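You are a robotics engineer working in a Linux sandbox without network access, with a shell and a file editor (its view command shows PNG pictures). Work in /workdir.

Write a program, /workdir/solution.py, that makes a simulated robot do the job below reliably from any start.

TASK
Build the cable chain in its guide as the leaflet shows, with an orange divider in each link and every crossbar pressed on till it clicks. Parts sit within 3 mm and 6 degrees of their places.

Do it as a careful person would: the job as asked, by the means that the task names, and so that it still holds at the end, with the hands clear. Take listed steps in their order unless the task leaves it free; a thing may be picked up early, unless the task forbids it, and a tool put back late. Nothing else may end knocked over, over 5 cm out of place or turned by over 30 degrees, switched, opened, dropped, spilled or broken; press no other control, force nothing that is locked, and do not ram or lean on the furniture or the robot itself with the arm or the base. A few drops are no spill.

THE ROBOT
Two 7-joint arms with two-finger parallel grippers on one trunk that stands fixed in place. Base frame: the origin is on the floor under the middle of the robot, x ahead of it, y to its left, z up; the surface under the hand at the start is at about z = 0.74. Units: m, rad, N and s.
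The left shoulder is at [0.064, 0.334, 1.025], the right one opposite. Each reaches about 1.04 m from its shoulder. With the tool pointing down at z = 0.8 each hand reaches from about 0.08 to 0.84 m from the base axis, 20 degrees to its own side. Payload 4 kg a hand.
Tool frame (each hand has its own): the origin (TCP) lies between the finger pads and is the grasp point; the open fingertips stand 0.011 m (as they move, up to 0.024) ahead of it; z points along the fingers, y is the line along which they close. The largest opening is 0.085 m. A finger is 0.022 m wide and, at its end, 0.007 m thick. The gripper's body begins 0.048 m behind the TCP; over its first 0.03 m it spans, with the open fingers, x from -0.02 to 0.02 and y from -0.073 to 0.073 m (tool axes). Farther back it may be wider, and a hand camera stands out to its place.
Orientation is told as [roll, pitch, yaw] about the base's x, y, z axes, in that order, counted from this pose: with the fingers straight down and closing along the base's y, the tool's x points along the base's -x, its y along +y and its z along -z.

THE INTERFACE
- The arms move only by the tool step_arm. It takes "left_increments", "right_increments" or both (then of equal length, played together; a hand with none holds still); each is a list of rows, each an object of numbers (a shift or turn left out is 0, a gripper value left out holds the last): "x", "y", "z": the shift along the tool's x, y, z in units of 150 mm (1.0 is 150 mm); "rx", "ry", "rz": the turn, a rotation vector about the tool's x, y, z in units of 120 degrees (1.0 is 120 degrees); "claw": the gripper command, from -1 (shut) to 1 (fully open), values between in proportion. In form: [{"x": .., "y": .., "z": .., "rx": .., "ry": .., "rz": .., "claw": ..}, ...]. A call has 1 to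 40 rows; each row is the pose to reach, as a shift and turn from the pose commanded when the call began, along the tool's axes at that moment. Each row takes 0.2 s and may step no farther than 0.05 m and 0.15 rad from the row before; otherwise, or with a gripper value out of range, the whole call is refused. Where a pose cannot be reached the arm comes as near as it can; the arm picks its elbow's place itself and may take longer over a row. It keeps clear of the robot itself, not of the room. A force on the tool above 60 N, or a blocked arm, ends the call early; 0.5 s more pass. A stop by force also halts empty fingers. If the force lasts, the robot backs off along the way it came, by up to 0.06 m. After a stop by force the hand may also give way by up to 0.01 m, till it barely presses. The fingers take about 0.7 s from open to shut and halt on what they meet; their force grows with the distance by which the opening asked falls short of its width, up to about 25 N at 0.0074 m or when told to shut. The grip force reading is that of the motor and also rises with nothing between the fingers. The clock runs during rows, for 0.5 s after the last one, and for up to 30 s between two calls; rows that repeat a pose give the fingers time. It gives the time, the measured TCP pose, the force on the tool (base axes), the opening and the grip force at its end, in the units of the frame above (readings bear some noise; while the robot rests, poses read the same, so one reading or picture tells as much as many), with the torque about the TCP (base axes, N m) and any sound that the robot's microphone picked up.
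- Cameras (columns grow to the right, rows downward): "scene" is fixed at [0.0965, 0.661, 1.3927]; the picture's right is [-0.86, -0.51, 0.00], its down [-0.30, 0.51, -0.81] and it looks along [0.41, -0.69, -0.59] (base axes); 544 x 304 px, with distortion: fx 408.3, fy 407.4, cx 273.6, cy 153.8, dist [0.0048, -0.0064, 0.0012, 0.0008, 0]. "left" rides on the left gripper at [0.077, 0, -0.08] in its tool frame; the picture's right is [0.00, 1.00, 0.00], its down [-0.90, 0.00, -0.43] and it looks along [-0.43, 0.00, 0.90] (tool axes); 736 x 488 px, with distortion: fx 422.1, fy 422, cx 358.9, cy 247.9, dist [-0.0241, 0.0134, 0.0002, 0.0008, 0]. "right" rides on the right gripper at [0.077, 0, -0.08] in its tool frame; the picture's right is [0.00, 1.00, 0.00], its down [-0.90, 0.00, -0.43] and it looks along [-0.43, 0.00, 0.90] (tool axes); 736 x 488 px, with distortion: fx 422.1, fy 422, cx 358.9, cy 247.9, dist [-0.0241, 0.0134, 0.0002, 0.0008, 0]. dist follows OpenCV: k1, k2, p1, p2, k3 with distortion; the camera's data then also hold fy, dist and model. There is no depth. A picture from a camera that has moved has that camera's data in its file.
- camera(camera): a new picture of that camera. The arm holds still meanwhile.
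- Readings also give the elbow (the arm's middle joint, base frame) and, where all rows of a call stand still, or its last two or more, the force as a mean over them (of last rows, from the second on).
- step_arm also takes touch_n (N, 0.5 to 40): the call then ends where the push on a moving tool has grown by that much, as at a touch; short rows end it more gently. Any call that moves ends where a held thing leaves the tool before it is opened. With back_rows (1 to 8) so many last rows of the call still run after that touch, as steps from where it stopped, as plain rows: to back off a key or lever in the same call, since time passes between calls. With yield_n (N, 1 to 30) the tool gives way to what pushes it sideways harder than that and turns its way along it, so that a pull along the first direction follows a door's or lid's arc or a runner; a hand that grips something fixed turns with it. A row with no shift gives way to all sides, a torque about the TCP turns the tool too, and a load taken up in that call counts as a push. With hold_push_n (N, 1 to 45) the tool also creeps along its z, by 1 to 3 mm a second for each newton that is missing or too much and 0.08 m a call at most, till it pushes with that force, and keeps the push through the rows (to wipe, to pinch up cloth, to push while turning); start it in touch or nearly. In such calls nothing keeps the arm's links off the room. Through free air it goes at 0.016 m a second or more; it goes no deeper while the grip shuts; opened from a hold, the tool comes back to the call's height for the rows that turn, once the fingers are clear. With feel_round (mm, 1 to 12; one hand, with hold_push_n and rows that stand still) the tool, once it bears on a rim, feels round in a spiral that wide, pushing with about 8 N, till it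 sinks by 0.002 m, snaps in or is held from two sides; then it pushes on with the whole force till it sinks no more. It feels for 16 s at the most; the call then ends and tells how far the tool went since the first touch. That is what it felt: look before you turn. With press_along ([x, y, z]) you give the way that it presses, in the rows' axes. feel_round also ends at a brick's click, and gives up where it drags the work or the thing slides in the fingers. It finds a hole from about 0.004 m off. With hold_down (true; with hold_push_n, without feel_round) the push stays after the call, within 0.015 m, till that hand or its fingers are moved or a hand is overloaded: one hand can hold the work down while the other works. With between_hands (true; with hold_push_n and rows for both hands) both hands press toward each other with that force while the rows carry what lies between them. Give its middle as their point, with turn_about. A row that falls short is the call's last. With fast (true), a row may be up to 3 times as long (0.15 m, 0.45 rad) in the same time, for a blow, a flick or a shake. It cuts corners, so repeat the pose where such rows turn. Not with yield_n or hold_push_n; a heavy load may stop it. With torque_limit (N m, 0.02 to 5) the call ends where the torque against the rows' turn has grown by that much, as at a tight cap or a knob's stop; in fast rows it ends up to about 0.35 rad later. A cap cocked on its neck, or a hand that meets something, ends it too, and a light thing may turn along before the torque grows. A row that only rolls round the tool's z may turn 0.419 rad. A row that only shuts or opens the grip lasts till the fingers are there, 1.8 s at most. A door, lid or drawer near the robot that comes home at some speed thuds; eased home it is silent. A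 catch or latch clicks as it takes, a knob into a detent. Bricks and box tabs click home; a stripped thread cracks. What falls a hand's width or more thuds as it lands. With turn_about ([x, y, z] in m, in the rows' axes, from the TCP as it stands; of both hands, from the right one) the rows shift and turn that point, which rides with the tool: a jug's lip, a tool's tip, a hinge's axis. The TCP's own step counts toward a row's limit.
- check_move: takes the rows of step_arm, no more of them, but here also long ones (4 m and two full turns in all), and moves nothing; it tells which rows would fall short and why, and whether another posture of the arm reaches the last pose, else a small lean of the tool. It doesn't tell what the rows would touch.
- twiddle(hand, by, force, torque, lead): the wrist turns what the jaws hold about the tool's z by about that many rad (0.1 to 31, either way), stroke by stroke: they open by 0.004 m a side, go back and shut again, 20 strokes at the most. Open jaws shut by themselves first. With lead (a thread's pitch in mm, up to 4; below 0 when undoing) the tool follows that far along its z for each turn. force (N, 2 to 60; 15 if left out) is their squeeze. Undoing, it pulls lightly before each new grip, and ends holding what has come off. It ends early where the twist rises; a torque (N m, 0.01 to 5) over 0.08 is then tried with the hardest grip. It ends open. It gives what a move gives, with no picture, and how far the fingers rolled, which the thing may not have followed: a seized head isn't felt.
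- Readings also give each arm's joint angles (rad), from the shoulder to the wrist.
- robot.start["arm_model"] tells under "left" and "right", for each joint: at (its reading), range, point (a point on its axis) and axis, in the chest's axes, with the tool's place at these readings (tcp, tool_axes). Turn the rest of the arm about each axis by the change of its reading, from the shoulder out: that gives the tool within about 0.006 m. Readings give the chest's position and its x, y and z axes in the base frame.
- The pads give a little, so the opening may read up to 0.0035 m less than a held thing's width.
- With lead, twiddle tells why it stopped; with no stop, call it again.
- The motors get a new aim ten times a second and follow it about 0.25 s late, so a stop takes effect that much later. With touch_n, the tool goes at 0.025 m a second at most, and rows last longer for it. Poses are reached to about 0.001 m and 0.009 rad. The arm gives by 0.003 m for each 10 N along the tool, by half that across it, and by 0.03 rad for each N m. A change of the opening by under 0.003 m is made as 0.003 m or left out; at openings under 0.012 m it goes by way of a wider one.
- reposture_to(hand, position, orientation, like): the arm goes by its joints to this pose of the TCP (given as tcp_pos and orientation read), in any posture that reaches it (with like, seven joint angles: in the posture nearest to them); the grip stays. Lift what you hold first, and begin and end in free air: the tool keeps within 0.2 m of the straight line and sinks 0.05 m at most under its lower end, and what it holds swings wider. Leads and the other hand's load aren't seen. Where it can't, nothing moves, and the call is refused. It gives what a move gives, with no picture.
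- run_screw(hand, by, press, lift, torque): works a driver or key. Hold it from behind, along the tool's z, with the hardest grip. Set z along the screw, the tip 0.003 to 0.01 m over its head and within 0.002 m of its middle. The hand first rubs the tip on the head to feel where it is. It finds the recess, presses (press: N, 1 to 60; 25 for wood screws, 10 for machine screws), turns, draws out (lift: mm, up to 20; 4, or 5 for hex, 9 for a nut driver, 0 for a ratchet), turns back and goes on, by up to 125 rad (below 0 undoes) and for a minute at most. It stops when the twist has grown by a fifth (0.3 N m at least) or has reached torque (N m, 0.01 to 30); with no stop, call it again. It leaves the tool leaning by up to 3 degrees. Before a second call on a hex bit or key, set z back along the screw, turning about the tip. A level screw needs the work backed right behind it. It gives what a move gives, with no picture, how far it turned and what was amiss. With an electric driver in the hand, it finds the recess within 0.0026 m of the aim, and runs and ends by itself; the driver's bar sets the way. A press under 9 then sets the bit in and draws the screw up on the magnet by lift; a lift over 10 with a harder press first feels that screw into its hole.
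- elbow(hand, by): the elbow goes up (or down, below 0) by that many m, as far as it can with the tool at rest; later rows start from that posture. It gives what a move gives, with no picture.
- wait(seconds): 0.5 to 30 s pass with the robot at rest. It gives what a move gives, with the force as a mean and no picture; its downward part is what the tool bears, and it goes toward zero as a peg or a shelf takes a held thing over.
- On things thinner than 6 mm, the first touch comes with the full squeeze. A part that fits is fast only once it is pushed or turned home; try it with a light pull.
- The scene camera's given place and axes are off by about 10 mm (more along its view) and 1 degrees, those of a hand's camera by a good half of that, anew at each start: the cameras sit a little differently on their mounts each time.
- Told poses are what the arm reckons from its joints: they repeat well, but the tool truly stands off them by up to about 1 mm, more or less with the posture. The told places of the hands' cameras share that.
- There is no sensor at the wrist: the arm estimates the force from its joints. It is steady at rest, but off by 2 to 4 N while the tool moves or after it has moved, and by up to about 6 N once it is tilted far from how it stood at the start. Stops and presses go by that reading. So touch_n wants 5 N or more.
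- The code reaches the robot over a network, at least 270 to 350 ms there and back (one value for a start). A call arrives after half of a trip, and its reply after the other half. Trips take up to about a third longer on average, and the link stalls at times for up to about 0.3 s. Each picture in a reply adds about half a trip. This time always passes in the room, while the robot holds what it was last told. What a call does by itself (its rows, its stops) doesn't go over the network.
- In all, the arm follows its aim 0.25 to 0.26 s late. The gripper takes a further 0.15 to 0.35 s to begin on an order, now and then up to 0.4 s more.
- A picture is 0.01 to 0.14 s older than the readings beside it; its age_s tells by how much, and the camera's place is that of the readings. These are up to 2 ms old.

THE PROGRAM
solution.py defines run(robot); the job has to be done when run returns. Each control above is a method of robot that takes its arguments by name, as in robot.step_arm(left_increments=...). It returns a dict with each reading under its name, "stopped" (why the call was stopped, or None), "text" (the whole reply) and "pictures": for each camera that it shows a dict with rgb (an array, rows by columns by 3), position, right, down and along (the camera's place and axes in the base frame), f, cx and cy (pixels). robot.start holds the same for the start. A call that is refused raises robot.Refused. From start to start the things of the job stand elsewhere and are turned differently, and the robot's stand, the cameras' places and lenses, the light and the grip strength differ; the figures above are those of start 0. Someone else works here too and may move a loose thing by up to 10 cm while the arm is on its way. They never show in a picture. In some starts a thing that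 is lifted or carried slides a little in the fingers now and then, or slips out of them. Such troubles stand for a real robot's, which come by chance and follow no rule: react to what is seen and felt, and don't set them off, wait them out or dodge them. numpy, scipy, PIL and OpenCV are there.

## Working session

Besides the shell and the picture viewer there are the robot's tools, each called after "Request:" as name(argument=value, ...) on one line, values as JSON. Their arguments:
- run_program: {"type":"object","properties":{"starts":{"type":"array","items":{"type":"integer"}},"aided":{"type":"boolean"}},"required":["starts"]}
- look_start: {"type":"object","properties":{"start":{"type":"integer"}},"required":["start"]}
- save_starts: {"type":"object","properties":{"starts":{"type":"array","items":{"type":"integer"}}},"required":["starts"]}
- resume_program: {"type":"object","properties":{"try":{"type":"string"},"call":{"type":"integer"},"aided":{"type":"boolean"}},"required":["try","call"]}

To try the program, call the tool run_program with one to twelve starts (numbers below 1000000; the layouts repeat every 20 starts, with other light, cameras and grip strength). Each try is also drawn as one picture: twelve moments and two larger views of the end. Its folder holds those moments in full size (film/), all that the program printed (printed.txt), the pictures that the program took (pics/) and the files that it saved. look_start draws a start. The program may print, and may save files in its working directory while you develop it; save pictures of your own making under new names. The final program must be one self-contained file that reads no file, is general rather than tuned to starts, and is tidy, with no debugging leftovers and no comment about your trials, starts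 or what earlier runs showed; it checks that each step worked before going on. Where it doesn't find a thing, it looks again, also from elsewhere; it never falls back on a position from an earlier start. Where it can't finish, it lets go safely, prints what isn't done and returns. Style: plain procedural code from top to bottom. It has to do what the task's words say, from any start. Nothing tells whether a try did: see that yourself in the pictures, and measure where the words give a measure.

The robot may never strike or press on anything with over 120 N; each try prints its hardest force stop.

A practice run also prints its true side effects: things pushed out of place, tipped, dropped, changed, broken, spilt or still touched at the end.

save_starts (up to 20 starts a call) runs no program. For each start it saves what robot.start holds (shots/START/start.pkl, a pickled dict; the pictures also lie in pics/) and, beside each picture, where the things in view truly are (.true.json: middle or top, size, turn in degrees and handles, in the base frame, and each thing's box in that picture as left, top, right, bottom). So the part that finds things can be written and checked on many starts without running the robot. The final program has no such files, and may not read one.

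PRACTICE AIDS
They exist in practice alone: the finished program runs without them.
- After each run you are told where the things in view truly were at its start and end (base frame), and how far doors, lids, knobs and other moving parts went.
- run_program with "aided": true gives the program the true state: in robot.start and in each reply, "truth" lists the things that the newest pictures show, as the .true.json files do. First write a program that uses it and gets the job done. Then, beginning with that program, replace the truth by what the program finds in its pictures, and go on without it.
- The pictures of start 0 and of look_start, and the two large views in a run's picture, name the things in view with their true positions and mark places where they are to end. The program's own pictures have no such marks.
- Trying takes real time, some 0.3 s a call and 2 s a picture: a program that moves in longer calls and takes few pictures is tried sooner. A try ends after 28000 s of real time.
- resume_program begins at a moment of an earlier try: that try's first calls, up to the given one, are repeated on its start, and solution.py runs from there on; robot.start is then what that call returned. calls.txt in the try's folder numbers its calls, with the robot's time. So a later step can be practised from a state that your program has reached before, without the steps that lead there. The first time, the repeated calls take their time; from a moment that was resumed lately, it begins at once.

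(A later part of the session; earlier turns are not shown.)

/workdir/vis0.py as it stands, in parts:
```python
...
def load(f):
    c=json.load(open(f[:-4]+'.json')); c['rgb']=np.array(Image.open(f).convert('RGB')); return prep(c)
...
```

```bash
cd /workdir; ls; cat base.py; cat vis0.py
```

```text
base.py
dims.py
g1.pkl
g1.py
g2.pkl
g2.py
g3.py
g4.pkl
g4.py
g5.py
g6.py
k1.py
mont.py
pics
runs
shots
solution.py
start0
top.py
tr.py
v
vis0.py
import numpy as np, cv2, time, pickle
from scipy.spatial.transform import Rotation as Rot
R0=np.diag([-1.,1,-1])
S={}
def rot(yaw,pitch=0,roll=0): return Rot.from_euler('xyz',[roll,pitch,yaw]).as_matrix()@R0
def pose(h):
    r=S['last']; return np.array(r[h+'_tcp_pos'],float), Rot.from_euler('xyz',r[h+'_orientation']).as_matrix()@R0
def rows_to(h,way,step=0.045,turn=0.14):
    p0,Ra=pose(h); rows=[]; pa,Rp=p0,Ra
    for p,R in way:
        p=np.array(p,float); w=Rot.from_matrix(R@Rp.T).as_rotvec()
        n=max(1,int(np.ceil(max(np.linalg.norm(p-pa)/step,np.linalg.norm(w)/turn))))
        for i in range(1,n+1):
            q=pa+(p-pa)*i/n; Q=Rot.from_rotvec(w*i/n).as_matrix()@Rp
            d=Ra.T@(q-p0)/0.15; v=Rot.from_matrix(Ra.T@Q).as_rotvec()/np.radians(120)
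            rows.append(dict(zip(('x','y','z','rx','ry','rz'),map(float,[*d,*v]))))
        pa,Rp=p,R
    return rows
def move(h,p,R,claw=None,step=0.045,turn=0.14,**kw):
    rows=rows_to(h,[(p,R)],step,turn)
    if claw is not None:
        for r in rows: r['claw']=claw
    r=S['robot'].step_arm(**{h+'_increments':rows},**kw); S['last']=r
    q,Q=pose(h)
    print(h,'t',r['time_s'],'n',len(rows),'to',np.round(p,4),'err',np.round((q-p)*1000,1),np.round(Rot.from_matrix(Q@R.T).as_rotvec(),3),'F',r[h+'_contact_force'],'J',r[h+'_joint angles'],r['stopped'],list(r.get('pictures',{})))
    return r
def snap(h):
    r=S['robot'].camera(camera=h); return r['pictures'][h]
CAM=np.array([0.077,0,-0.08]); LOOK=np.array([-0.43,0,0.9029])
def view(h,target,dist,R):
    p=np.array(target)-R@LOOK*dist-R@CAM
    move(h,p,R); return snap(h)
def grip(h,w):
    r=S['robot'].step_arm(**{h+'_increments':[{'claw':w/0.085*2-1}]}); S['last']=r
    print('grip',w,r[h+'_opening'],r[h+'_grip_force'],r['time_s'],extra(r))
def extra(r): return {k:v for k,v in r.items() if not k.startswith(('left','right','chest')) and not k.startswith('stop') and k not in('text','pictures','time_s','stopped','truth')}
def go(h,p,R,step=0.045,still=0,tag='',**kw):
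    rows=rows_to(h,[(p,R)],step); rows+=[rows[-1]]*still
    r=S['robot'].step_arm(**{h+'_increments':rows},**kw); S['last']=r
    if tag: print(tag,r['time_s'],((pose(h)[0]-p)*1000).round(1),r[h+'_contact_force'],r[h+'_torque'],(r['stopped'] or '')[:30],extra(r))
    return r
def fine(h,p,R,tol=3e-4):
    p=np.array(p)
    for k in range(8):
        go(h,p,R); e=pose(h)[0]-p
        if np.abs(e[:2]).max()<tol: break
    print('fine',k,(e*1000).round(1))
def truth(name):
    r=S['robot'].camera(camera='scene')
    print([(t['centre'],t['yaw'],t['tilt']) for t in r['truth'] if t['name']==name and 0.47<t['centre'][0]<0.53 and t['centre'][1]>-0.2])
import numpy as np, cv2, json
from scipy.spatial import ConvexHull
from scipy.spatial.transform import Rotation as Rot
from scipy.ndimage import map_coordinates
from PIL import Image
def frame(p=(0,0,0),w=(0,0,0)):
    T=np.eye(4); T[:3,:3]=Rot.from_rotvec(w).as_matrix(); T[:3,3]=p; return T
def flat(x,y,z,yaw): return frame((x,y,z),(0,0,yaw))
def carry(T,P): return P@T[:3,:3].T+T[:3,3]
inv=np.linalg.inv
def load(f):
    c=json.load(open(f[:-4]+'.json')); c['rgb']=np.array(Image.open(f).convert('RGB')); return prep(c)
def prep(c):
    T=np.eye(4); T[:3,:3]=Rot.from_matrix(np.array([c['right'],c['down'],c['along']]).T).as_matrix(); T[:3,3]=c['position']
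    c['T']=T; c['img']=cv2.GaussianBlur(c['rgb'].astype(np.float32),(0,0),0.6); return c
def pix(c,Q):
    z=np.maximum(Q[...,2],1e-3); x=Q[...,0]/z; y=Q[...,1]/z; k1,k2,p1,p2,k3=c['dist']; r=np.minimum(x*x+y*y,2); g=1+r*(k1+r*(k2+r*k3))
    return np.stack([c['f']*(x*g+2*p1*x*y+p2*(r+2*x*x))+c['cx'],c['fy']*(y*g+p1*(r+2*y*y)+2*p2*x*y)+c['cy']],-1)
def box(x0,x1,y0,y1,z0,z1): return [(x,y,z) for x in (x0,x1) for y in (y0,y1) for z in (z0,z1)]
def plate(prof,y0,y1): return [(x,y,z) for x,z in prof for y in (y0,y1)]
def both(*S): return [s for t in S for s in (t,[(x,-y,z) for x,y,z in t])]
def model(solids,step=0.002):
    planes=[];P=[];D=[]
    for s in solids:
        V=np.array(s,float)/1000; h=ConvexHull(V); planes.append(np.unique(h.equations.round(7),axis=0))
        for i,(tri,nb) in enumerate(zip(h.simplices,h.neighbors)):
            for k in range(3):
                if nb[k]>i and h.equations[i,:3]@h.equations[nb[k],:3]<0.9:
                    a,b=V[np.delete(tri,k)]; L=np.linalg.norm(b-a); n=int(L/step)
                    for t in (np.arange(n)+0.5)/max(n,1): P.append(a+(b-a)*t); D.append((b-a)/L)
    P=np.array(P);D=np.array(D)
    U=np.cross(D,[0.31,0.57,0.76]);U/=np.linalg.norm(U,axis=1)[:,None];W=np.cross(D,U)
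    a=np.arange(36)*np.pi/18+0.01
    ring=P[:,None]+1e-4*(np.cos(a)[:,None]*U[:,None]+np.sin(a)[:,None]*W[:,None])
    ins=np.zeros(ring.shape[:2],bool)
    for E in planes: ins|=((ring@E[:,:3].T+E[:,3]).max(-1)<1e-6)
    fr=ins.mean(1); keep=(fr<0.44)|((fr>0.6)&(fr<0.9))
    _,first=np.unique((P/3e-4).round(),axis=0,return_index=True); u=np.zeros(len(P),bool);u[first]=True; keep&=u
    return dict(planes=planes,P=P[keep],D=D[keep],convex=fr[keep]<0.5)
def blocked(planes,eye,P,shrink=3e-5,upto=1.0):
    out=np.zeros(len(P),bool); d=P-eye
    for E in planes:
        a=E[:,:3]@eye+E[:,3]+shrink; b=d@E[:,:3].T
        t=-a/np.where(np.abs(b)<1e-12,1e-12,b)
        out|=np.where(b<0,t,0).max(1).clip(0)<np.where(b>=0,t,upto).min(1).clip(None,upto)
    return out
def sample(img,uv):
    return cv2.remap(img,uv[...,0].astype(np.float32),uv[...,1].astype(np.float32),cv2.INTER_CUBIC,borderMode=cv2.BORDER_REPLICATE)
def edges(c,m,T):
    eye=inv(T)[:3,3]; ok=~blocked(m['planes'],eye,m['P'])
    uv=pix(c,carry(T,m['P'])); t=pix(c,carry(T,m['P']+m['D']*1e-3))-uv; L=np.linalg.norm(t,axis=1)
    ok&=(L>0.25*c['f']*1e-3/carry(T,m['P'])[:,2])&(uv[:,0]>5)&(uv[:,1]>5)&(uv[:,0]<c['rgb'].shape[1]-6)&(uv[:,1]<c['rgb'].shape[0]-6)
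    i=np.flatnonzero(ok); n=t[i][:,::-1]*[1,-1]/L[i,None]
    return i,uv[i],n
def match(c,uv,n,R):
    s=np.arange(-R-1,R+1.01,0.25); t=n[:,::-1]*[1,-1]
    pr=sum(sample(c['img'],uv[:,None]+s[:,None]*n[:,None]+k*t[:,None]) for k in (-1.5,0,1.5))/3
    g=np.linalg.norm(pr[:,4:]-pr[:,:-4],axis=-1); s=s[2:-2]
    pk=(g[:,1:-1]>=g[:,:-2])&(g[:,1:-1]>g[:,2:])
    sc=np.where(pk,np.sqrt(g[:,1:-1])*np.exp(-0.5*(s[1:-1]/(0.6*R))**2),0); j=sc.argmax(1)+1; r=np.arange(len(j))
    a,b,d=g[r,j-1],g[r,j],g[r,j+1]
    off=s[j]+0.25*0.5*(a-d)/np.minimum(a-2*b+d,-1e-6)
    w=np.clip((b-2)/8,0,1)*(sc.max(1)>0)
    return np.where(w>0,off,0),w
def draw(c,items,box=None,sc=3,gam=0.7):
    im=(255*(c['rgb']/255.)**gam).astype(np.uint8)
    pts=[edges(c,m,T)[1] for m,T in items]
    if box is None:
        A=np.vstack(pts); box=(max(0,int(A[:,0].min())-15),max(0,int(A[:,1].min())-15),int(A[:,0].max())+15,int(A[:,1].max())+15)
    im=cv2.resize(im[box[1]:box[3],box[0]:box[2]],None,fx=sc,fy=sc,interpolation=cv2.INTER_CUBIC)
    for uv in pts:
        for u,v in (uv-box[:2]+0.5)*sc-0.5: cv2.circle(im,(int(round(u*16)),int(round(v*16))),16,(255,255,0),-1,cv2.LINE_AA,4)
    return im
def sheet(ims,cols,out):
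    w=max(i.shape[1] for i in ims);h=max(i.shape[0] for i in ims)
    W=np.zeros((h*((len(ims)+cols-1)//cols),w*cols,3),np.uint8)
    for k,i in enumerate(ims): W[(k//cols)*h:(k//cols)*h+i.shape[0],(k%cols)*w:(k%cols)*w+i.shape[1]]=i
    Image.fromarray(W).save(out)
def ortho(c,T,o,a,b,ra,rb,sc=10,gam=0.6,grid=5):
    # picture warped on to the plane o + s*a + t*b (mm, part frame)
    s=np.arange(ra[0]*sc,ra[1]*sc+1)/sc; t=np.arange(rb[1]*sc,rb[0]*sc-1,-1)/sc
    P=(np.array(o)+s[None,:,None]*np.array(a)+t[:,None,None]*np.array(b))/1000
    im=sample((255*(c['rgb']/255.)**gam).astype(np.uint8),pix(c,carry(T,P)))
    for x in range(int(np.ceil(ra[0]/grid))*grid,ra[1]+1,grid):
        for y in range(int(np.ceil(rb[0]/grid))*grid,rb[1]+1,grid):
            cv2.drawMarker(im,(int((x-ra[0])*sc),int((rb[1]-y)*sc)),(255,0,0) if x==0 or y==0 else (0,255,255),cv2.MARKER_CROSS,5,1)
        if x%(2*grid)==0: cv2.putText(im,str(x),(int((x-ra[0])*sc)-8,12),0,0.4,(255,255,255),1)
    for y in range(int(np.ceil(rb[0]/grid))*grid,rb[1]+1,grid): cv2.putText(im,str(y),(0,int((rb[1]-y)*sc)+4),0,0.4,(255,255,255),1)
    return im
```

```bash
cd /workdir; cat k1.py; cat g4.py; cat tr.py; cat mont.py; ls shots/0 shots/0/pics; python3 -c "
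import json;print(json.dumps(json.load(open('shots/0/pics/000_scene.true.json')))[:1500])"
```

```text
import pickle,re,numpy as np
from vis0 import *
st=pickle.load(open('shots/0/start.pkl','rb'))
def fk(h,q):
    m=st['arm_model'][h]; R=np.eye(3); t=np.array(st['chest position']); A=[];P=[]
    for a,p,d in zip(np.array(m['axis']),np.array(m['point']),q-np.array(m['at'])):
        A.append(R@a);P.append(R@p+t); r=Rot.from_rotvec(a/np.linalg.norm(a)*d).as_matrix(); t=t+R@(p-r@p); R=R@r
    T=np.eye(4);T[:3,:3]=R@Rot.from_matrix(np.array(m['tool_axes']).T).as_matrix();T[:3,3]=R@m['tcp']+t
    return T,np.array(A),np.array(P)
def follow(h,q,T1,W=np.ones(7)):
    T0=fk(h,q)[0]; w=Rot.from_matrix(T1[:3,:3]@T0[:3,:3].T).as_rotvec()
    for s in np.linspace(0,1,41)[1:]:
        for it in range(2):
            T,A,P=fk(h,q); J=np.vstack([np.cross(A,T[:3,3]-P).T,A.T])
            e=np.r_[T0[:3,3]+(T1[:3,3]-T0[:3,3])*s-T[:3,3],Rot.from_matrix(Rot.from_rotvec(w*s).as_matrix()@T0[:3,:3]@T[:3,:3].T).as_rotvec()]
            q=q+W*(np.linalg.pinv(J*W)@e)
    return q
for run in ('002','006','003'):
  last={h:np.array(st[h+'_joint angles']) for h in('left','right')}
  for n,l in enumerate(open(f'runs/{run}_start0/printed.txt')):
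    m=re.match(r'(left|right) t .* to \[(.*?)\] err \[(.*?)\].* J (\[.*?\])',l)
    if not m or (run=='003' and not 19<n<34): 
        if m: last[m[1]]=np.array(eval(m[4]))
        continue
    h=m[1];q=np.array(eval(m[4])); T=fk(h,q)[0]; p=np.array(m[2].split(),float)+np.array(m[3].split(),float)/1000
    g=follow(h,last[h],T)
    print(h,'fk',((T[:3,3]-p)*1000).round(1),'dq',(q-last[h]).round(2)[[0,2,4,6]],'pred err',(q-g).round(2)[[0,2,4,6]]); last[h]=q
from dims import *
import pickle
L=lambda n,h='left',r='003':load(f'runs/{r}_start0/pics/{n:03d}_{h}.png')
H=np.array([0.0021, 0.0014, -0.0017, 0.0047, 0.0057, -0.0005])
def guide(x0,x1,w0,w1,wy,H,xe,xt,ft,ri,ri2,ro,rh,rm):
    inner=[(w1,ft),(xt,ft),(xe-2,ft+5),(xe,ft+17),(xe-2,ft+29),(xt,H),(w1,H)]
    return both(plate(inner,22.5,25.5),[(x,y,z) for x in (x0,x1) for y,z in ((ri,ft),(ro,ft),(ro,rh),(ri2,rh),(ri,rm))])+[box(w0,w1,-wy,wy,ft,H),box(x0,x1,-ro,ro,0,ft)]
C=[L(n) for n in (48,50,52,56,58,61,64,67,69)]+[L(n,r='002') for n in (0,14)]
p0=dict(x0=-50,x1=360,w0=-27.5,w1=-18.5,wy=29,H=37,xe=16,xt=10.3,ft=3,ri=30,ri2=32,ro=33,rh=12,rm=8)
p,x,T,m=fitdims(C,guide,p0,H,[0.5026,0.1398,0.7406,-1.5692],True,Rs=(4,3,3,2,2),fixed=('xe',),zfree=False)
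ims=[draw(C[k],[(m,T[k])],sc=2,gam=1,box=(220,150,520,370)) for k in (0,5,6)]
# right hand: rack and dividers
def rack(x0,x1,y,h,g,t,hr,dz,dw,dt,py):
    S=[box(x0,x1,-y,y,0,h)]
    for k in range(-2,3):
        S+=[box(42*k+g,42*k+g+t,-py,py,h,hr),box(42*k-g-t,42*k-g,-py,py,h,hr),box(42*k-dt,42*k+dt,-dw,dw,h,dz)]
    return S
C=[L(n,'right') for n in (95,97,100,104,106,108,112,114,116,120)]
m=model(rack(-96,96,18,8,3.3,5,15,37,10,2,18))
from scipy.ndimage import distance_transform_edt as edt
md=model([box(42*k-2,42*k+2,-10,10,20,37) for k in range(-2,3)])
for c in C:
    g=c['img']; d=(g[...,0]>1.7*g[...,1])&(g[...,0]>120); c['d']=(edt(~d)).astype(np.float32)
x0=np.array([0,0,0,0,0,0,0.435,-0.280,0.7403,np.radians(1.5)])
def Ts(x): return [inv(c['T']@frame(x[:3],x[3:6]))@flat(*x[6:10]) for c in C]
def res(x):
    o=[]
    for c,T,T0 in zip(C,Ts(x),Ts(x0)):
        u0=pix(c,carry(T0,md['P'])); k=(u0[:,1]>30)&(u0[:,1]<330)&(u0[:,0]>30)&(u0[:,0]<700)
        o.append(map_coordinates(c['d'],pix(c,carry(T,md['P'][k])).T[::-1],order=1,mode='nearest'))
    return np.concatenate(o+[(x-x0)*np.array([300,300,300,100,100,100,3000,3000,30000,300])])
x=least_squares(res,x0,x_scale=1e-3,loss='soft_l1').x; print(x.round(4))
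p,x,T,m=fitdims(C,rack,dict(x0=-96,x1=96,y=18,h=8,g=3.3,t=5,hr=15,dz=37,dw=10,dt=2,py=18),x[:6],x[6:],True,Rs=(6,5,4,3,2),fixed=('dz',),zfree=False)
ims+=[draw(C[k],[(m,T[k])],sc=2,gam=1,box=(220,150,520,370)) for k in (2,4,8)]
C=[L(n,'right') for n in (116,120,122,128,132,134,108)]
def bar(w,l,z0,z1,li,lo,lo2,lw):
    return [box(-w,w,-l,l,z0,z1)]+both([(x,y,z) for x in (-lw,lw) for y,z in ((li,0),(lo2,0),(lo,4),(lo,z0),(li,z0))])
p,x,T,m=fitdims(C,bar,dict(w=9,l=29,z0=9,z1=14,li=17.5,lo=22.3,lo2=21,lw=8),x[:6],[0.468,-0.383,0.7403,np.radians(-87)],False,Rs=(5,4,3,2,2),zfree=True,fixed=('z1',))
ims+=[draw(C[k],[(m,T[k])],sc=4,gam=1) for k in (1,2,3)]
sheet(ims,3,'v/a.png')
import json,pickle
for s in range(20):
    T={}
    for c in ('scene','left','right'):
        for t in json.load(open(f'shots/{s}/pics/000_{c}.true.json'))['things']:
            T[(t['name'],tuple(t['centre']))]=t
    st=pickle.load(open(f'shots/{s}/start.pkl','rb'))
    print(s,'L',st['left_tcp_pos'],st['left_orientation'],'R',st['right_tcp_pos'],st['right_orientation'],st['chest position'])
    for n in sorted(set(k[0] for k in T)):
        L=[(t['centre'][0],t['centre'][1],int(t['yaw'])) for k,t in T.items() if k[0]==n]
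        zs=set((t['centre'][2],t['tilt'],tuple(t['size'])) for k,t in T.items() if k[0]==n)
        if n=='divider': L=[min(L),max(L)]
        print('   ',n,L,zs if s<2 or len(zs)>1 else [z[0] for z in zs])
import sys
from PIL import Image
# mont.py out cols scale rot files...
out,cols,sc,ro=sys.argv[1],int(sys.argv[2]),float(sys.argv[3]),int(sys.argv[4]); F=sys.argv[5:]
ims=[]
for f in F:
    box=None
    if ':' in f: f,b=f.split(':'); box=tuple(map(int,b.split(',')))
    im=Image.open(f).convert('RGB')
    if box: im=im.crop(box)
    im=im.rotate(ro,expand=True); ims.append(im.resize((int(im.width*sc),int(im.height*sc)),Image.LANCZOS))
w=max(i.width for i in ims);h=max(i.height for i in ims)
W=Image.new('RGB',(w*cols,h*((len(ims)+cols-1)//cols)))
for i,im in enumerate(ims): W.paste(im,((i%cols)*w,(i//cols)*h))
W.save(out)
shots/0:
pics
start.pkl

shots/0/pics:
000_left.json
000_left.png
000_left.true.json
000_right.json
000_right.png
000_right.true.json
000_scene.json
000_scene.png
000_scene.true.json
{"time_s": 0.0, "things": [{"name": "chain link", "centre": [0.363, 0.195, 0.757], "size": [0.088, 0.058, 0.034], "yaw": 132.0, "tilt": 0, "foot_top_z": [0.74, 0.774], "box": [270, 230, 306, 275]}, {"name": "divider", "centre": [0.351, -0.282, 0.763], "size": [0.02, 0.004, 0.029], "yaw": -88.0, "tilt": 0, "foot_top_z": [0.748, 0.777], "box": [374, 130, 379, 142]}, {"name": "chain link", "centre": [0.363, 0.075, 0.757], "size": [0.088, 0.058, 0.034], "yaw": 166.0, "tilt": 0, "foot_top_z": [0.74, 0.774], "box": [291, 195, 338, 235]}, {"name": "divider", "centre": [0.393, -0.281, 0.763], "size": [0.02, 0.004, 0.029], "yaw": -88.0, "tilt": 0, "foot_top_z": [0.748, 0.777], "box": [359, 126, 364, 138]}, {"name": "chain link", "centre": [0.375, -0.011, 0.757], "size": [0.088, 0.058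, 0.034], "yaw": 175.0, "tilt": 0, "foot_top_z": [0.74, 0.774], "box": [304, 173, 349, 208]}, {"name": "divider", "centre": [0.435, -0.28, 0.763], "size": [0.02, 0.004, 0.029], "yaw": -88.0, "tilt": 0, "foot_top_z": [0.748, 0.777], "box": [346, 122, 351, 134]}, {"name": "chain link", "centre": [0.336, -0.105, 0.757], "size": [0.088, 0.058, 0.034], "yaw": 18.0, "tilt": 0, "foot_top_z": [0.74, 0.774], "box": [338, 161, 376, 189]}, {"name": "divider", "centre": [0.477, -0.279, 0.763], "size": [0.02, 0.004, 0.029], "yaw": -88.0, "tilt": 0, "foot_top_z": [0.748, 0.777], "box": [332, 119, 337, 130]}, {"name": "chain link", "centre": [0.374, -0.2, 0.757], "size": [0.088, 0.058, 0.034], "yaw": -179.0, "tilt": 0, "
```

```bash
cd /workdir; python3 tr.py | cut -c1-260
```

```text
0 L [0.3749, -0.0245, 0.9903] [0.0, 0.0, -0.002] R [0.4635, -0.4227, 1.0701] [-0.002, -0.002, 0.0] [0.0001, -0.0001, 1.0247]
    chain link [(0.363, 0.195, 132), (0.363, 0.075, 166), (0.375, -0.011, 175), (0.336, -0.105, 18), (0.374, -0.2, -179)] {(0.757, 0, (0.088, 0.058, 0.034))}
    crossbar [(0.273, -0.245, 1), (0.468, -0.383, -87), (0.619, -0.299, 36), (0.352, -0.397, -161), (0.586, -0.372, -111)] {(0.747, 0, (0.018, 0.058, 0.014))}
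    divider [(0.351, -0.282, -88), (0.519, -0.278, -88)] {(0.763, 0, (0.02, 0.004, 0.029))}
    end bracket [(0.591, 0.291, 142)] {(0.757, 0, (0.076, 0.058, 0.034))}
1 L [0.376, -0.0131, 1.0124] [0.0, 0.0, 0.002] R [0.3991, -0.4547, 1.099] [-0.002, 0.0, 0.0] [0.0001, -0.0001, 1.0247]
    chain link [(0.527, 0.176, 133), (0.784, 0.081, -79), (0.526, -0.151, 50), (0.527, -0.021, -163), (0.561, -0.271, -18)] {(0.757, 0, (0.088, 0.058, 0.034))}
    crossbar [(0.567, -0.462, 86), (0.473, -0.529, -165), (0.737, -0.406, -157), (0.653, -0.275, -18), (0.9, -0.516, 54)] {(0.748, 4, (0.018, 0.058, 0.014)), (0.747, 0, (0.018, 0.058, 0.014))}
    divider [(0.506, -0.388, -88), (0.674, -0.382, -88)] {(0.763, 0, (0.02, 0.004, 0.029))}
    end bracket [(0.698, 0.247, -160)] {(0.757, 0, (0.076, 0.058, 0.034))}
2 L [0.3757, 0.0096, 0.9934] [0.0, 0.0, 0.0] R [0.4688, -0.4165, 1.0259] [0.0, 0.0, 0.0] [-0.0001, 0.0001, 1.0248]
    chain link [(0.408, 0.205, -69), (0.431, 0.088, -3), (0.436, -0.007, -176), (0.472, -0.095, 168), (0.409, -0.232, 160)] [0.757]
    crossbar [(0.399, -0.397, -137), (0.619, -0.398, 50), (0.661, -0.201, -123), (0.771, -0.399, 103), (0.467, -0.416, -14)] {(0.748, 3, (0.018, 0.058, 0.014)), (0.747, 0, (0.018, 0.058, 0.014))}
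    divider [(0.503, -0.317, -77), (0.667, -0.278, -77)] [0.763]
    end bracket [(0.516, 0.18, 96)] [0.757]
3 L [0.5421, 0.035, 1.0685] [0.0, 0.0, 0.002] R [0.4147, -0.4053, 1.0991] [0.0, -0.002, 0.002] [-0.0001, 0.0, 1.0247]
    chain link [(0.562, 0.287, -180), (0.584, 0.043, 95), (0.403, 0.109, 178), (0.378, 0.016, 5), (0.398, -0.407, -88)] [0.757]
    crossbar [(0.29, -0.394, 105), (0.659, -0.352, 155), (0.423, -0.072, -156), (0.314, -0.106, 66), (0.565, -0.402, 82)] [0.747]
    divider [(0.398, -0.283, -101), (0.562, -0.317, -101)] [0.763]
    end bracket [(0.394, 0.24, -161)] [0.757]
4 L [0.5425, 0.0311, 1.085] [0.0, 0.0, 0.002] R [0.4348, -0.4594, 1.0991] [0.0, 0.0, 0.002] [-0.0001, 0.0002, 1.0249]
    chain link [(0.488, 0.13, 122), (0.512, -0.157, -78), (0.549, -0.033, -3), (0.429, -0.146, -91), (0.496, -0.256, -178)] [0.757]
    crossbar [(0.427, -0.353, 23), (0.581, -0.209, -168), (0.533, -0.477, -157), (0.823, -0.471, -63), (0.652, -0.425, 129)] [0.747]
    divider [(0.503, -0.323, -95), (0.67, -0.337, -95)] [0.763]
    end bracket [(0.689, 0.199, -4)] [0.757]
5 L [0.376, 0.0276, 1.0545] [0.0, -0.002, 0.003] R [0.4999, -0.3786, 1.0745] [0.0, -0.004, 0.003] [-0.0001, -0.0002, 1.0249]
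    chain link [(0.529, 0.082, 100), (0.567, 0.275, 77), (0.502, -0.025, 174), (0.472, -0.132, 132), (0.72, 0.04, 99)] [0.757]
    crossbar [(0.62, -0.353, 68), (0.448, -0.294, 21), (0.481, -0.399, -34), (0.745, -0.398, -52), (0.735, -0.187, 162)] [0.747]
    divider [(0.517, -0.273, -87), (0.685, -0.264, -87)] [0.763]
    end bracket [(0.779, 0.255, -151)] [0.757]
6 L [0.3733, 0.0418, 1.0588] [0.002, -0.002, -0.003] R [0.438, -0.4487, 0.9916] [0.002, 0.0, 0.0] [0.0, -0.0001, 1.0249]
    chain link [(0.415, 0.139, -36), (0.443, 0.27, 107), (0.419, -0.027, 124), (0.463, -0.162, 91), (0.363, -0.257, -162)] [0.757]
    crossbar [(0.348, -0.342, -55), (0.495, -0.417, -122), (0.654, -0.415, 142), (0.557, -0.484, -112), (0.633, -0.158, 92)] [0.747]
    divider [(0.463, -0.346, -82), (0.63, -0.323, -82)] [0.763]
    end bracket [(0.62, 0.245, 35)] [0.757]
7 L [0.5394, 0.0646, 1.0938] [0.0, 0.0, -0.002] R [0.5071, -0.5198, 1.003] [0.0, 0.0, 0.0] [-0.0002, -0.0, 1.0249]
    chain link [(0.584, 0.159, 103), (0.45, -0.043, 136), (0.464, 0.076, -153), (0.467, -0.179, -30), (0.471, -0.276, -179)] [0.757]
    crossbar [(0.438, -0.501, -142), (0.721, -0.314, 33), (0.531, -0.461, 145), (0.585, -0.109, -175), (0.653, -0.454, -104)] [0.747]
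    divider [(0.434, -0.374, -92), (0.602, -0.381, -92)] [0.763]
    end bracket [(0.703, 0.14, -75)] [0.757]
8 L [0.4505, 0.0926, 1.028] [-0.002, -0.002, 0.0] R [0.4609, -0.4249, 1.0169] [0.002, 0.0, 0.0] [-0.0001, 0.0, 1.0249]
    chain link [(0.507, 0.196, 56), (0.536, 0.04, 3), (0.5, -0.052, -174), (0.509, -0.154, -175), (0.557, -0.256, 179)] [0.757]
    crossbar [(0.672, -0.386, -126), (0.824, -0.361, 130), (0.429, -0.336, -21), (0.571, -0.401, -178), (0.762, -0.316, -162)] [0.747]
    divider [(0.493, -0.322, -90), (0.661, -0.323, -90)] [0.763]
    end bracket [(0.621, 0.212, -122)] [0.757]
9 L [0.5428, 0.0045, 1.0631] [0.0, 0.0, 0.0] R [0.5024, -0.3751, 1.0493] [0.0, -0.002, 0.002] [0.0, 0.0002, 1.0249]
    chain link [(0.45, 0.241, -37), (0.484, 0.08, 148), (0.463, -0.015, 178), (0.397, -0.102, 170), (0.465, -0.202, 178)] [0.757]
    crossbar [(0.375, -0.197, 23), (0.824, -0.412, 48), (0.486, -0.407, -62), (0.696, -0.25, 6), (0.388, -0.35, -17)] [0.747]
    divider [(0.463, -0.274, -88), (0.631, -0.268, -88)] [0.763]
    end bracket [(0.702, 0.325, 167)] [0.757]
10 L [0.3738, 0.0426, 1.037] [0.002, 0.0, 0.002] R [0.419, -0.4667, 1.0887] [-0.002, -0.002, 0.0] [-0.0002, -0.0, 1.0247]
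    chain link [(0.568, 0.207, 142), (0.423, 0.0, -96), (0.334, -0.102, 100), (0.438, -0.116, 139), (0.393, -0.483, 87)] [0.757]
    crossbar [(0.333, -0.289, -116), (0.696, -0.41, 84), (0.535, -0.432, -125), (0.413, -0.248, 8), (0.619, -0.449, -64)] [0.747]
    divider [(0.413, -0.341, -96), (0.58, -0.359, -96)] [0.763]
    end bracket [(0.379, 0.217, -88)] [0.757]
11 L [0.3737, -0.0478, 1.0072] [-0.002, 0.0, 0.001] R [0.4696, -0.4561, 1.0994] [0.0, -0.002, 0.002] [-0.0, -0.0001, 1.0249]
    chain link [(0.446, 0.136, 143), (0.528, 0.272, 33), (0.452, -0.079, -73), (0.401, -0.19, 4), (0.45, 0.028, 180)] [0.757]
    crossbar [(0.38, -0.469, 157), (0.331, -0.416, -174), (0.395, -0.256, 89), (0.673, -0.24, 26), (0.486, -0.465, -62)] [0.747]
    divider [(0.413, -0.333, -82), (0.579, -0.31, -82)] [0.763]
    end bracket [(0.399, 0.268, -116)] [0.757]
12 L [0.374, 0.0395, 1.0504] [0.0, 0.0, 0.0] R [0.4712, -0.4139, 1.0556] [0.0, -0.002, 0.002] [0.0, -0.0001, 1.0247]
    chain link [(0.442, 0.212, -23), (0.415, 0.068, 8), (0.486, -0.025, -171), (0.458, -0.11, 5), (0.422, -0.207, -173)] [0.757]
    crossbar [(0.59, -0.354, 150), (0.423, -0.383, -161), (0.791, -0.349, -89), (0.698, -0.25, 157), (0.5, -0.405, 151)] [0.747]
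    divider [(0.454, -0.28, -90), (0.622, -0.28, -90)] [0.763]
    end bracket [(0.57, 0.278, -116)] [0.757]
13 L [0.3743, 0.0389, 1.0496] [0.0, 0.0, 0.0] R [0.4654, -0.4207, 1.0205] [-0.002, -0.002, 0.0] [0.0001, -0.0001, 1.0247]
    chain link [(0.408, 0.174, 173), (0.522, 0.108, 54), (0.416, -0.011, -150), (0.427, -0.117, -17), (0.403, -0.21, -178)] [0.757]
    crossbar [(0.584, -0.43, 27), (0.782, -0.368, 154), (0.693, -0.379, -13), (0.51, -0.408, -176), (0.709, -0.143, -10)] [0.747]
    divider [(0.498, -0.289, -86), (0.666, -0.278, -86)] [0.763]
    end bracket [(0.477, 0.281, -26)] [0.757]
14 L [0.4459, 0.1113, 1.0758] [0.0, 0.0, 0.002] R [0.4886, -0.3931, 1.0484] [0.0, -0.002, 0.001] [-0.0, 0.0, 1.0248]
    chain link [(0.644, 0.328, -36), (0.557, 0.081, 84), (0.58, -0.025, 175), (0.55, -0.111, 3), (0.518, -0.191, 1)] [0.757]
    crossbar [(0.645, -0.175, -148), (0.668, -0.376, 85), (0.729, -0.41, 167), (0.631, -0.441, 102), (0.879, -0.409, 168)] [0.747]
    divider [(0.519, -0.311, -75), (0.681, -0.269, -75)] [0.763]
    end bracket [(0.774, 0.321, 74)] [0.757]
15 L [0.3761, 0.011, 1.0543] [0.0, 0.0, 0.002] R [0.4477, -0.3081, 1.0905] [0.0, -0.002, 0.002] [0.0001, 0.0002, 1.0247]
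    chain link [(0.43, 0.183, -157), (0.414, 0.081, -173), (0.48, -0.022, -170), (0.479, -0.124, 6), (0.438, -0.225, -168)] [0.757]
    crossbar [(0.673, -0.255, 105), (0.491, -0.42, -136), (0.604, -0.396, 104), (0.396, -0.403, -100), (0.676, -0.141, -78)] [0.747]
    divider [(0.451, -0.319, -91), (0.619, -0.321, -91)] [0.763]
    end bracket [(0.494, 0.337, 46)] [0.757]
16 L [0.5416, -0.0411, 1.0832] [0.0, 0.0, 0.0] R [0.3607, -0.4553, 1.0534] [0.0, 0.0, 0.002] [0.0, 0.0, 1.0246]
    chain link [(0.328, 0.147, -8), (0.375, -0.029, -32), (0.523, 0.191, -3), (0.322, -0.158, 179), (0.358, -0.265, 176)] [0.757]
    crossbar [(0.407, -0.437, -90), (0.506, -0.469, 136), (0.67, -0.344, -154), (0.33, -0.477, -43), (0.544, -0.275, 139)] [0.747]
    divider [(0.365, -0.365, -87), (0.533, -0.355, -87)] [0.763]
    end bracket [(0.447, 0.29, 114)] [0.757]
17 L [0.5387, 0.072, 1.0827] [0.0, 0.0, 0.0] R [0.5136, -0.3606, 1.0015] [-0.002, -0.002, 0.002] [-0.0001, -0.0001, 1.0247]
    chain link [(0.599, 0.192, -152), (0.561, 0.071, 1), (0.542, -0.028, 177), (0.528, -0.124, 5), (0.904, -0.227, 153)] [0.757]
    crossbar [(0.511, -0.381, 93), (0.64, -0.347, -101), (0.648, -0.412, 99), (0.492, -0.209, -122), (0.796, -0.363, -160)] [0.747]
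    divider [(0.563, -0.294, -88), (0.731, -0.289, -88)] [0.763]
    end bracket [(0.664, 0.337, -150)] [0.757]
18 L [0.4567, 0.0571, 1.0001] [0.0, 0.0, 0.002] R [0.4811, -0.4017, 1.0258] [0.0, 0.0, 0.001] [0.0001, 0.0, 1.0248]
    chain link [(0.484, 0.31, -170), (0.382, 0.091, 16), (0.35, -0.063, -166), (0.384, -0.173, -77), (0.291, -0.207, 80)] [0.757]
    crossbar [(0.607, -0.237, 176), (0.656, -0.356, -1), (0.548, -0.42, -134), (0.295, -0.372, -62), (0.397, -0.364, -22)] [0.747]
    divider [(0.367, -0.277, -87), (0.535, -0.267, -87)] [0.763]
    end bracket [(0.645, 0.223, 20)] [0.757]
19 L [0.3744, 0.0426, 1.0189] [-0.002, 0.0, 0.001] R [0.4592, -0.2907, 1.0517] [0.002, -0.006, -0.001] [-0.0, -0.0001, 1.0248]
    chain link [(0.518, 0.279, -71), (0.559, 0.082, -35), (0.573, -0.025, -179), (0.551, -0.121, -175), (0.564, -0.208, -172)] [0.757]
    crossbar [(0.692, -0.398, -135), (0.846, -0.419, -56), (0.571, -0.437, 55), (0.473, -0.215, -130), (0.787, -0.217, 16)] [0.747]
    divider [(0.567, -0.321, -87), (0.735, -0.313, -87)] [0.763]
    end bracket [(0.669, 0.285, -150)] [0.757]
```

```bash
cd /workdir; python3 mont.py v/a.png 4 0.72 0 $(for i in 0 1 3 5 8 10 14 17 19 2 7 12; do echo shots/$i/pics/000_scene.png; done); cat g2.py | head -40
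```

```text
from dims import *
import glob,pickle
F=sorted(glob.glob('runs/003_start0/pics/*_left.png'))[1:16]
C=[load(f) for f in F]
def link(yi,yo,hi,ho,H,Hh,xm,xm2,xe,xt,xh,xht,zs,s0,s1,f0,f1,ft,k0,k1,ky,kz,kin,pin):
    inner=[(xm,0),(xt,0),(xe-2,5),(xe,17),(xe-2,29),(xt,H),(xm,H)]
    ring=[(28+3.5*np.cos(a),17+3.5*np.sin(a)) for a in np.arange(16)*np.pi/8]
    return both(plate(inner,yi,yo),box(xm,xm2,yo,ho,0,H),
      plate([(s1,5),(s1+3,0),(xm,0),(xm,Hh),(s1,Hh)],hi,ho),box(s0,s1,hi,ho,zs,Hh),
      plate([(s0,5),(s0-3.3,0),(xht-1,0),(xh+1.3,7),(xh,17),(xh+1.3,27),(xht,Hh),(s0,Hh)],hi,ho),plate(ring,yo,pin),
      [(x,y,z) for x in (k0,k1) for y,z in ((2.4,ft),(ky,ft),(ky,kz),(kin,kz),(2.4,kz-2))])+[box(f0,f1,-yi,yi,0,ft),box(k0,k0+2.5,-2.4,2.4,ft,kz),box(k1-2.5,k1,-2.4,2.4,ft,kz)]
p0=dict(yi=22.4,yo=25.4,hi=26,ho=29,H=34,Hh=33.6,xm=-10,xm2=10,xe=44,xt=37,xh=-44,xht=-37,zs=21,s0=-32,s1=-24,f0=14.5,f1=41.5,ft=3,k0=14.5,k1=41.5,ky=5.3,kz=10,kin=3.4,pin=28.5)
p,x,T,m=fitdims(C,link,p0,np.array([.0026,.002,-.002,.0072,.0024,-.0009]),[0.3624,0.1949,0.7407,2.3056],True)
pickle.dump((p,x,T),open('g2.pkl','wb'))
sheet([draw(C[k],[(m,T[k])],sc=2.3) for k in (1,2,5,7,10,13)],3,'v/a.png')
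p0.update(yi=22.5,yo=25.5,xt=38,kz=12,ft=3.5)
p,x,T,m=fitdims(C,link,p0,np.array([.0026,.002,-.002,.0072,.0024,-.0009]),[0.3624,0.1949,0.7407,2.3056],True,fixed=('ho','xe','xh','yo','yi','hi','H'))
```

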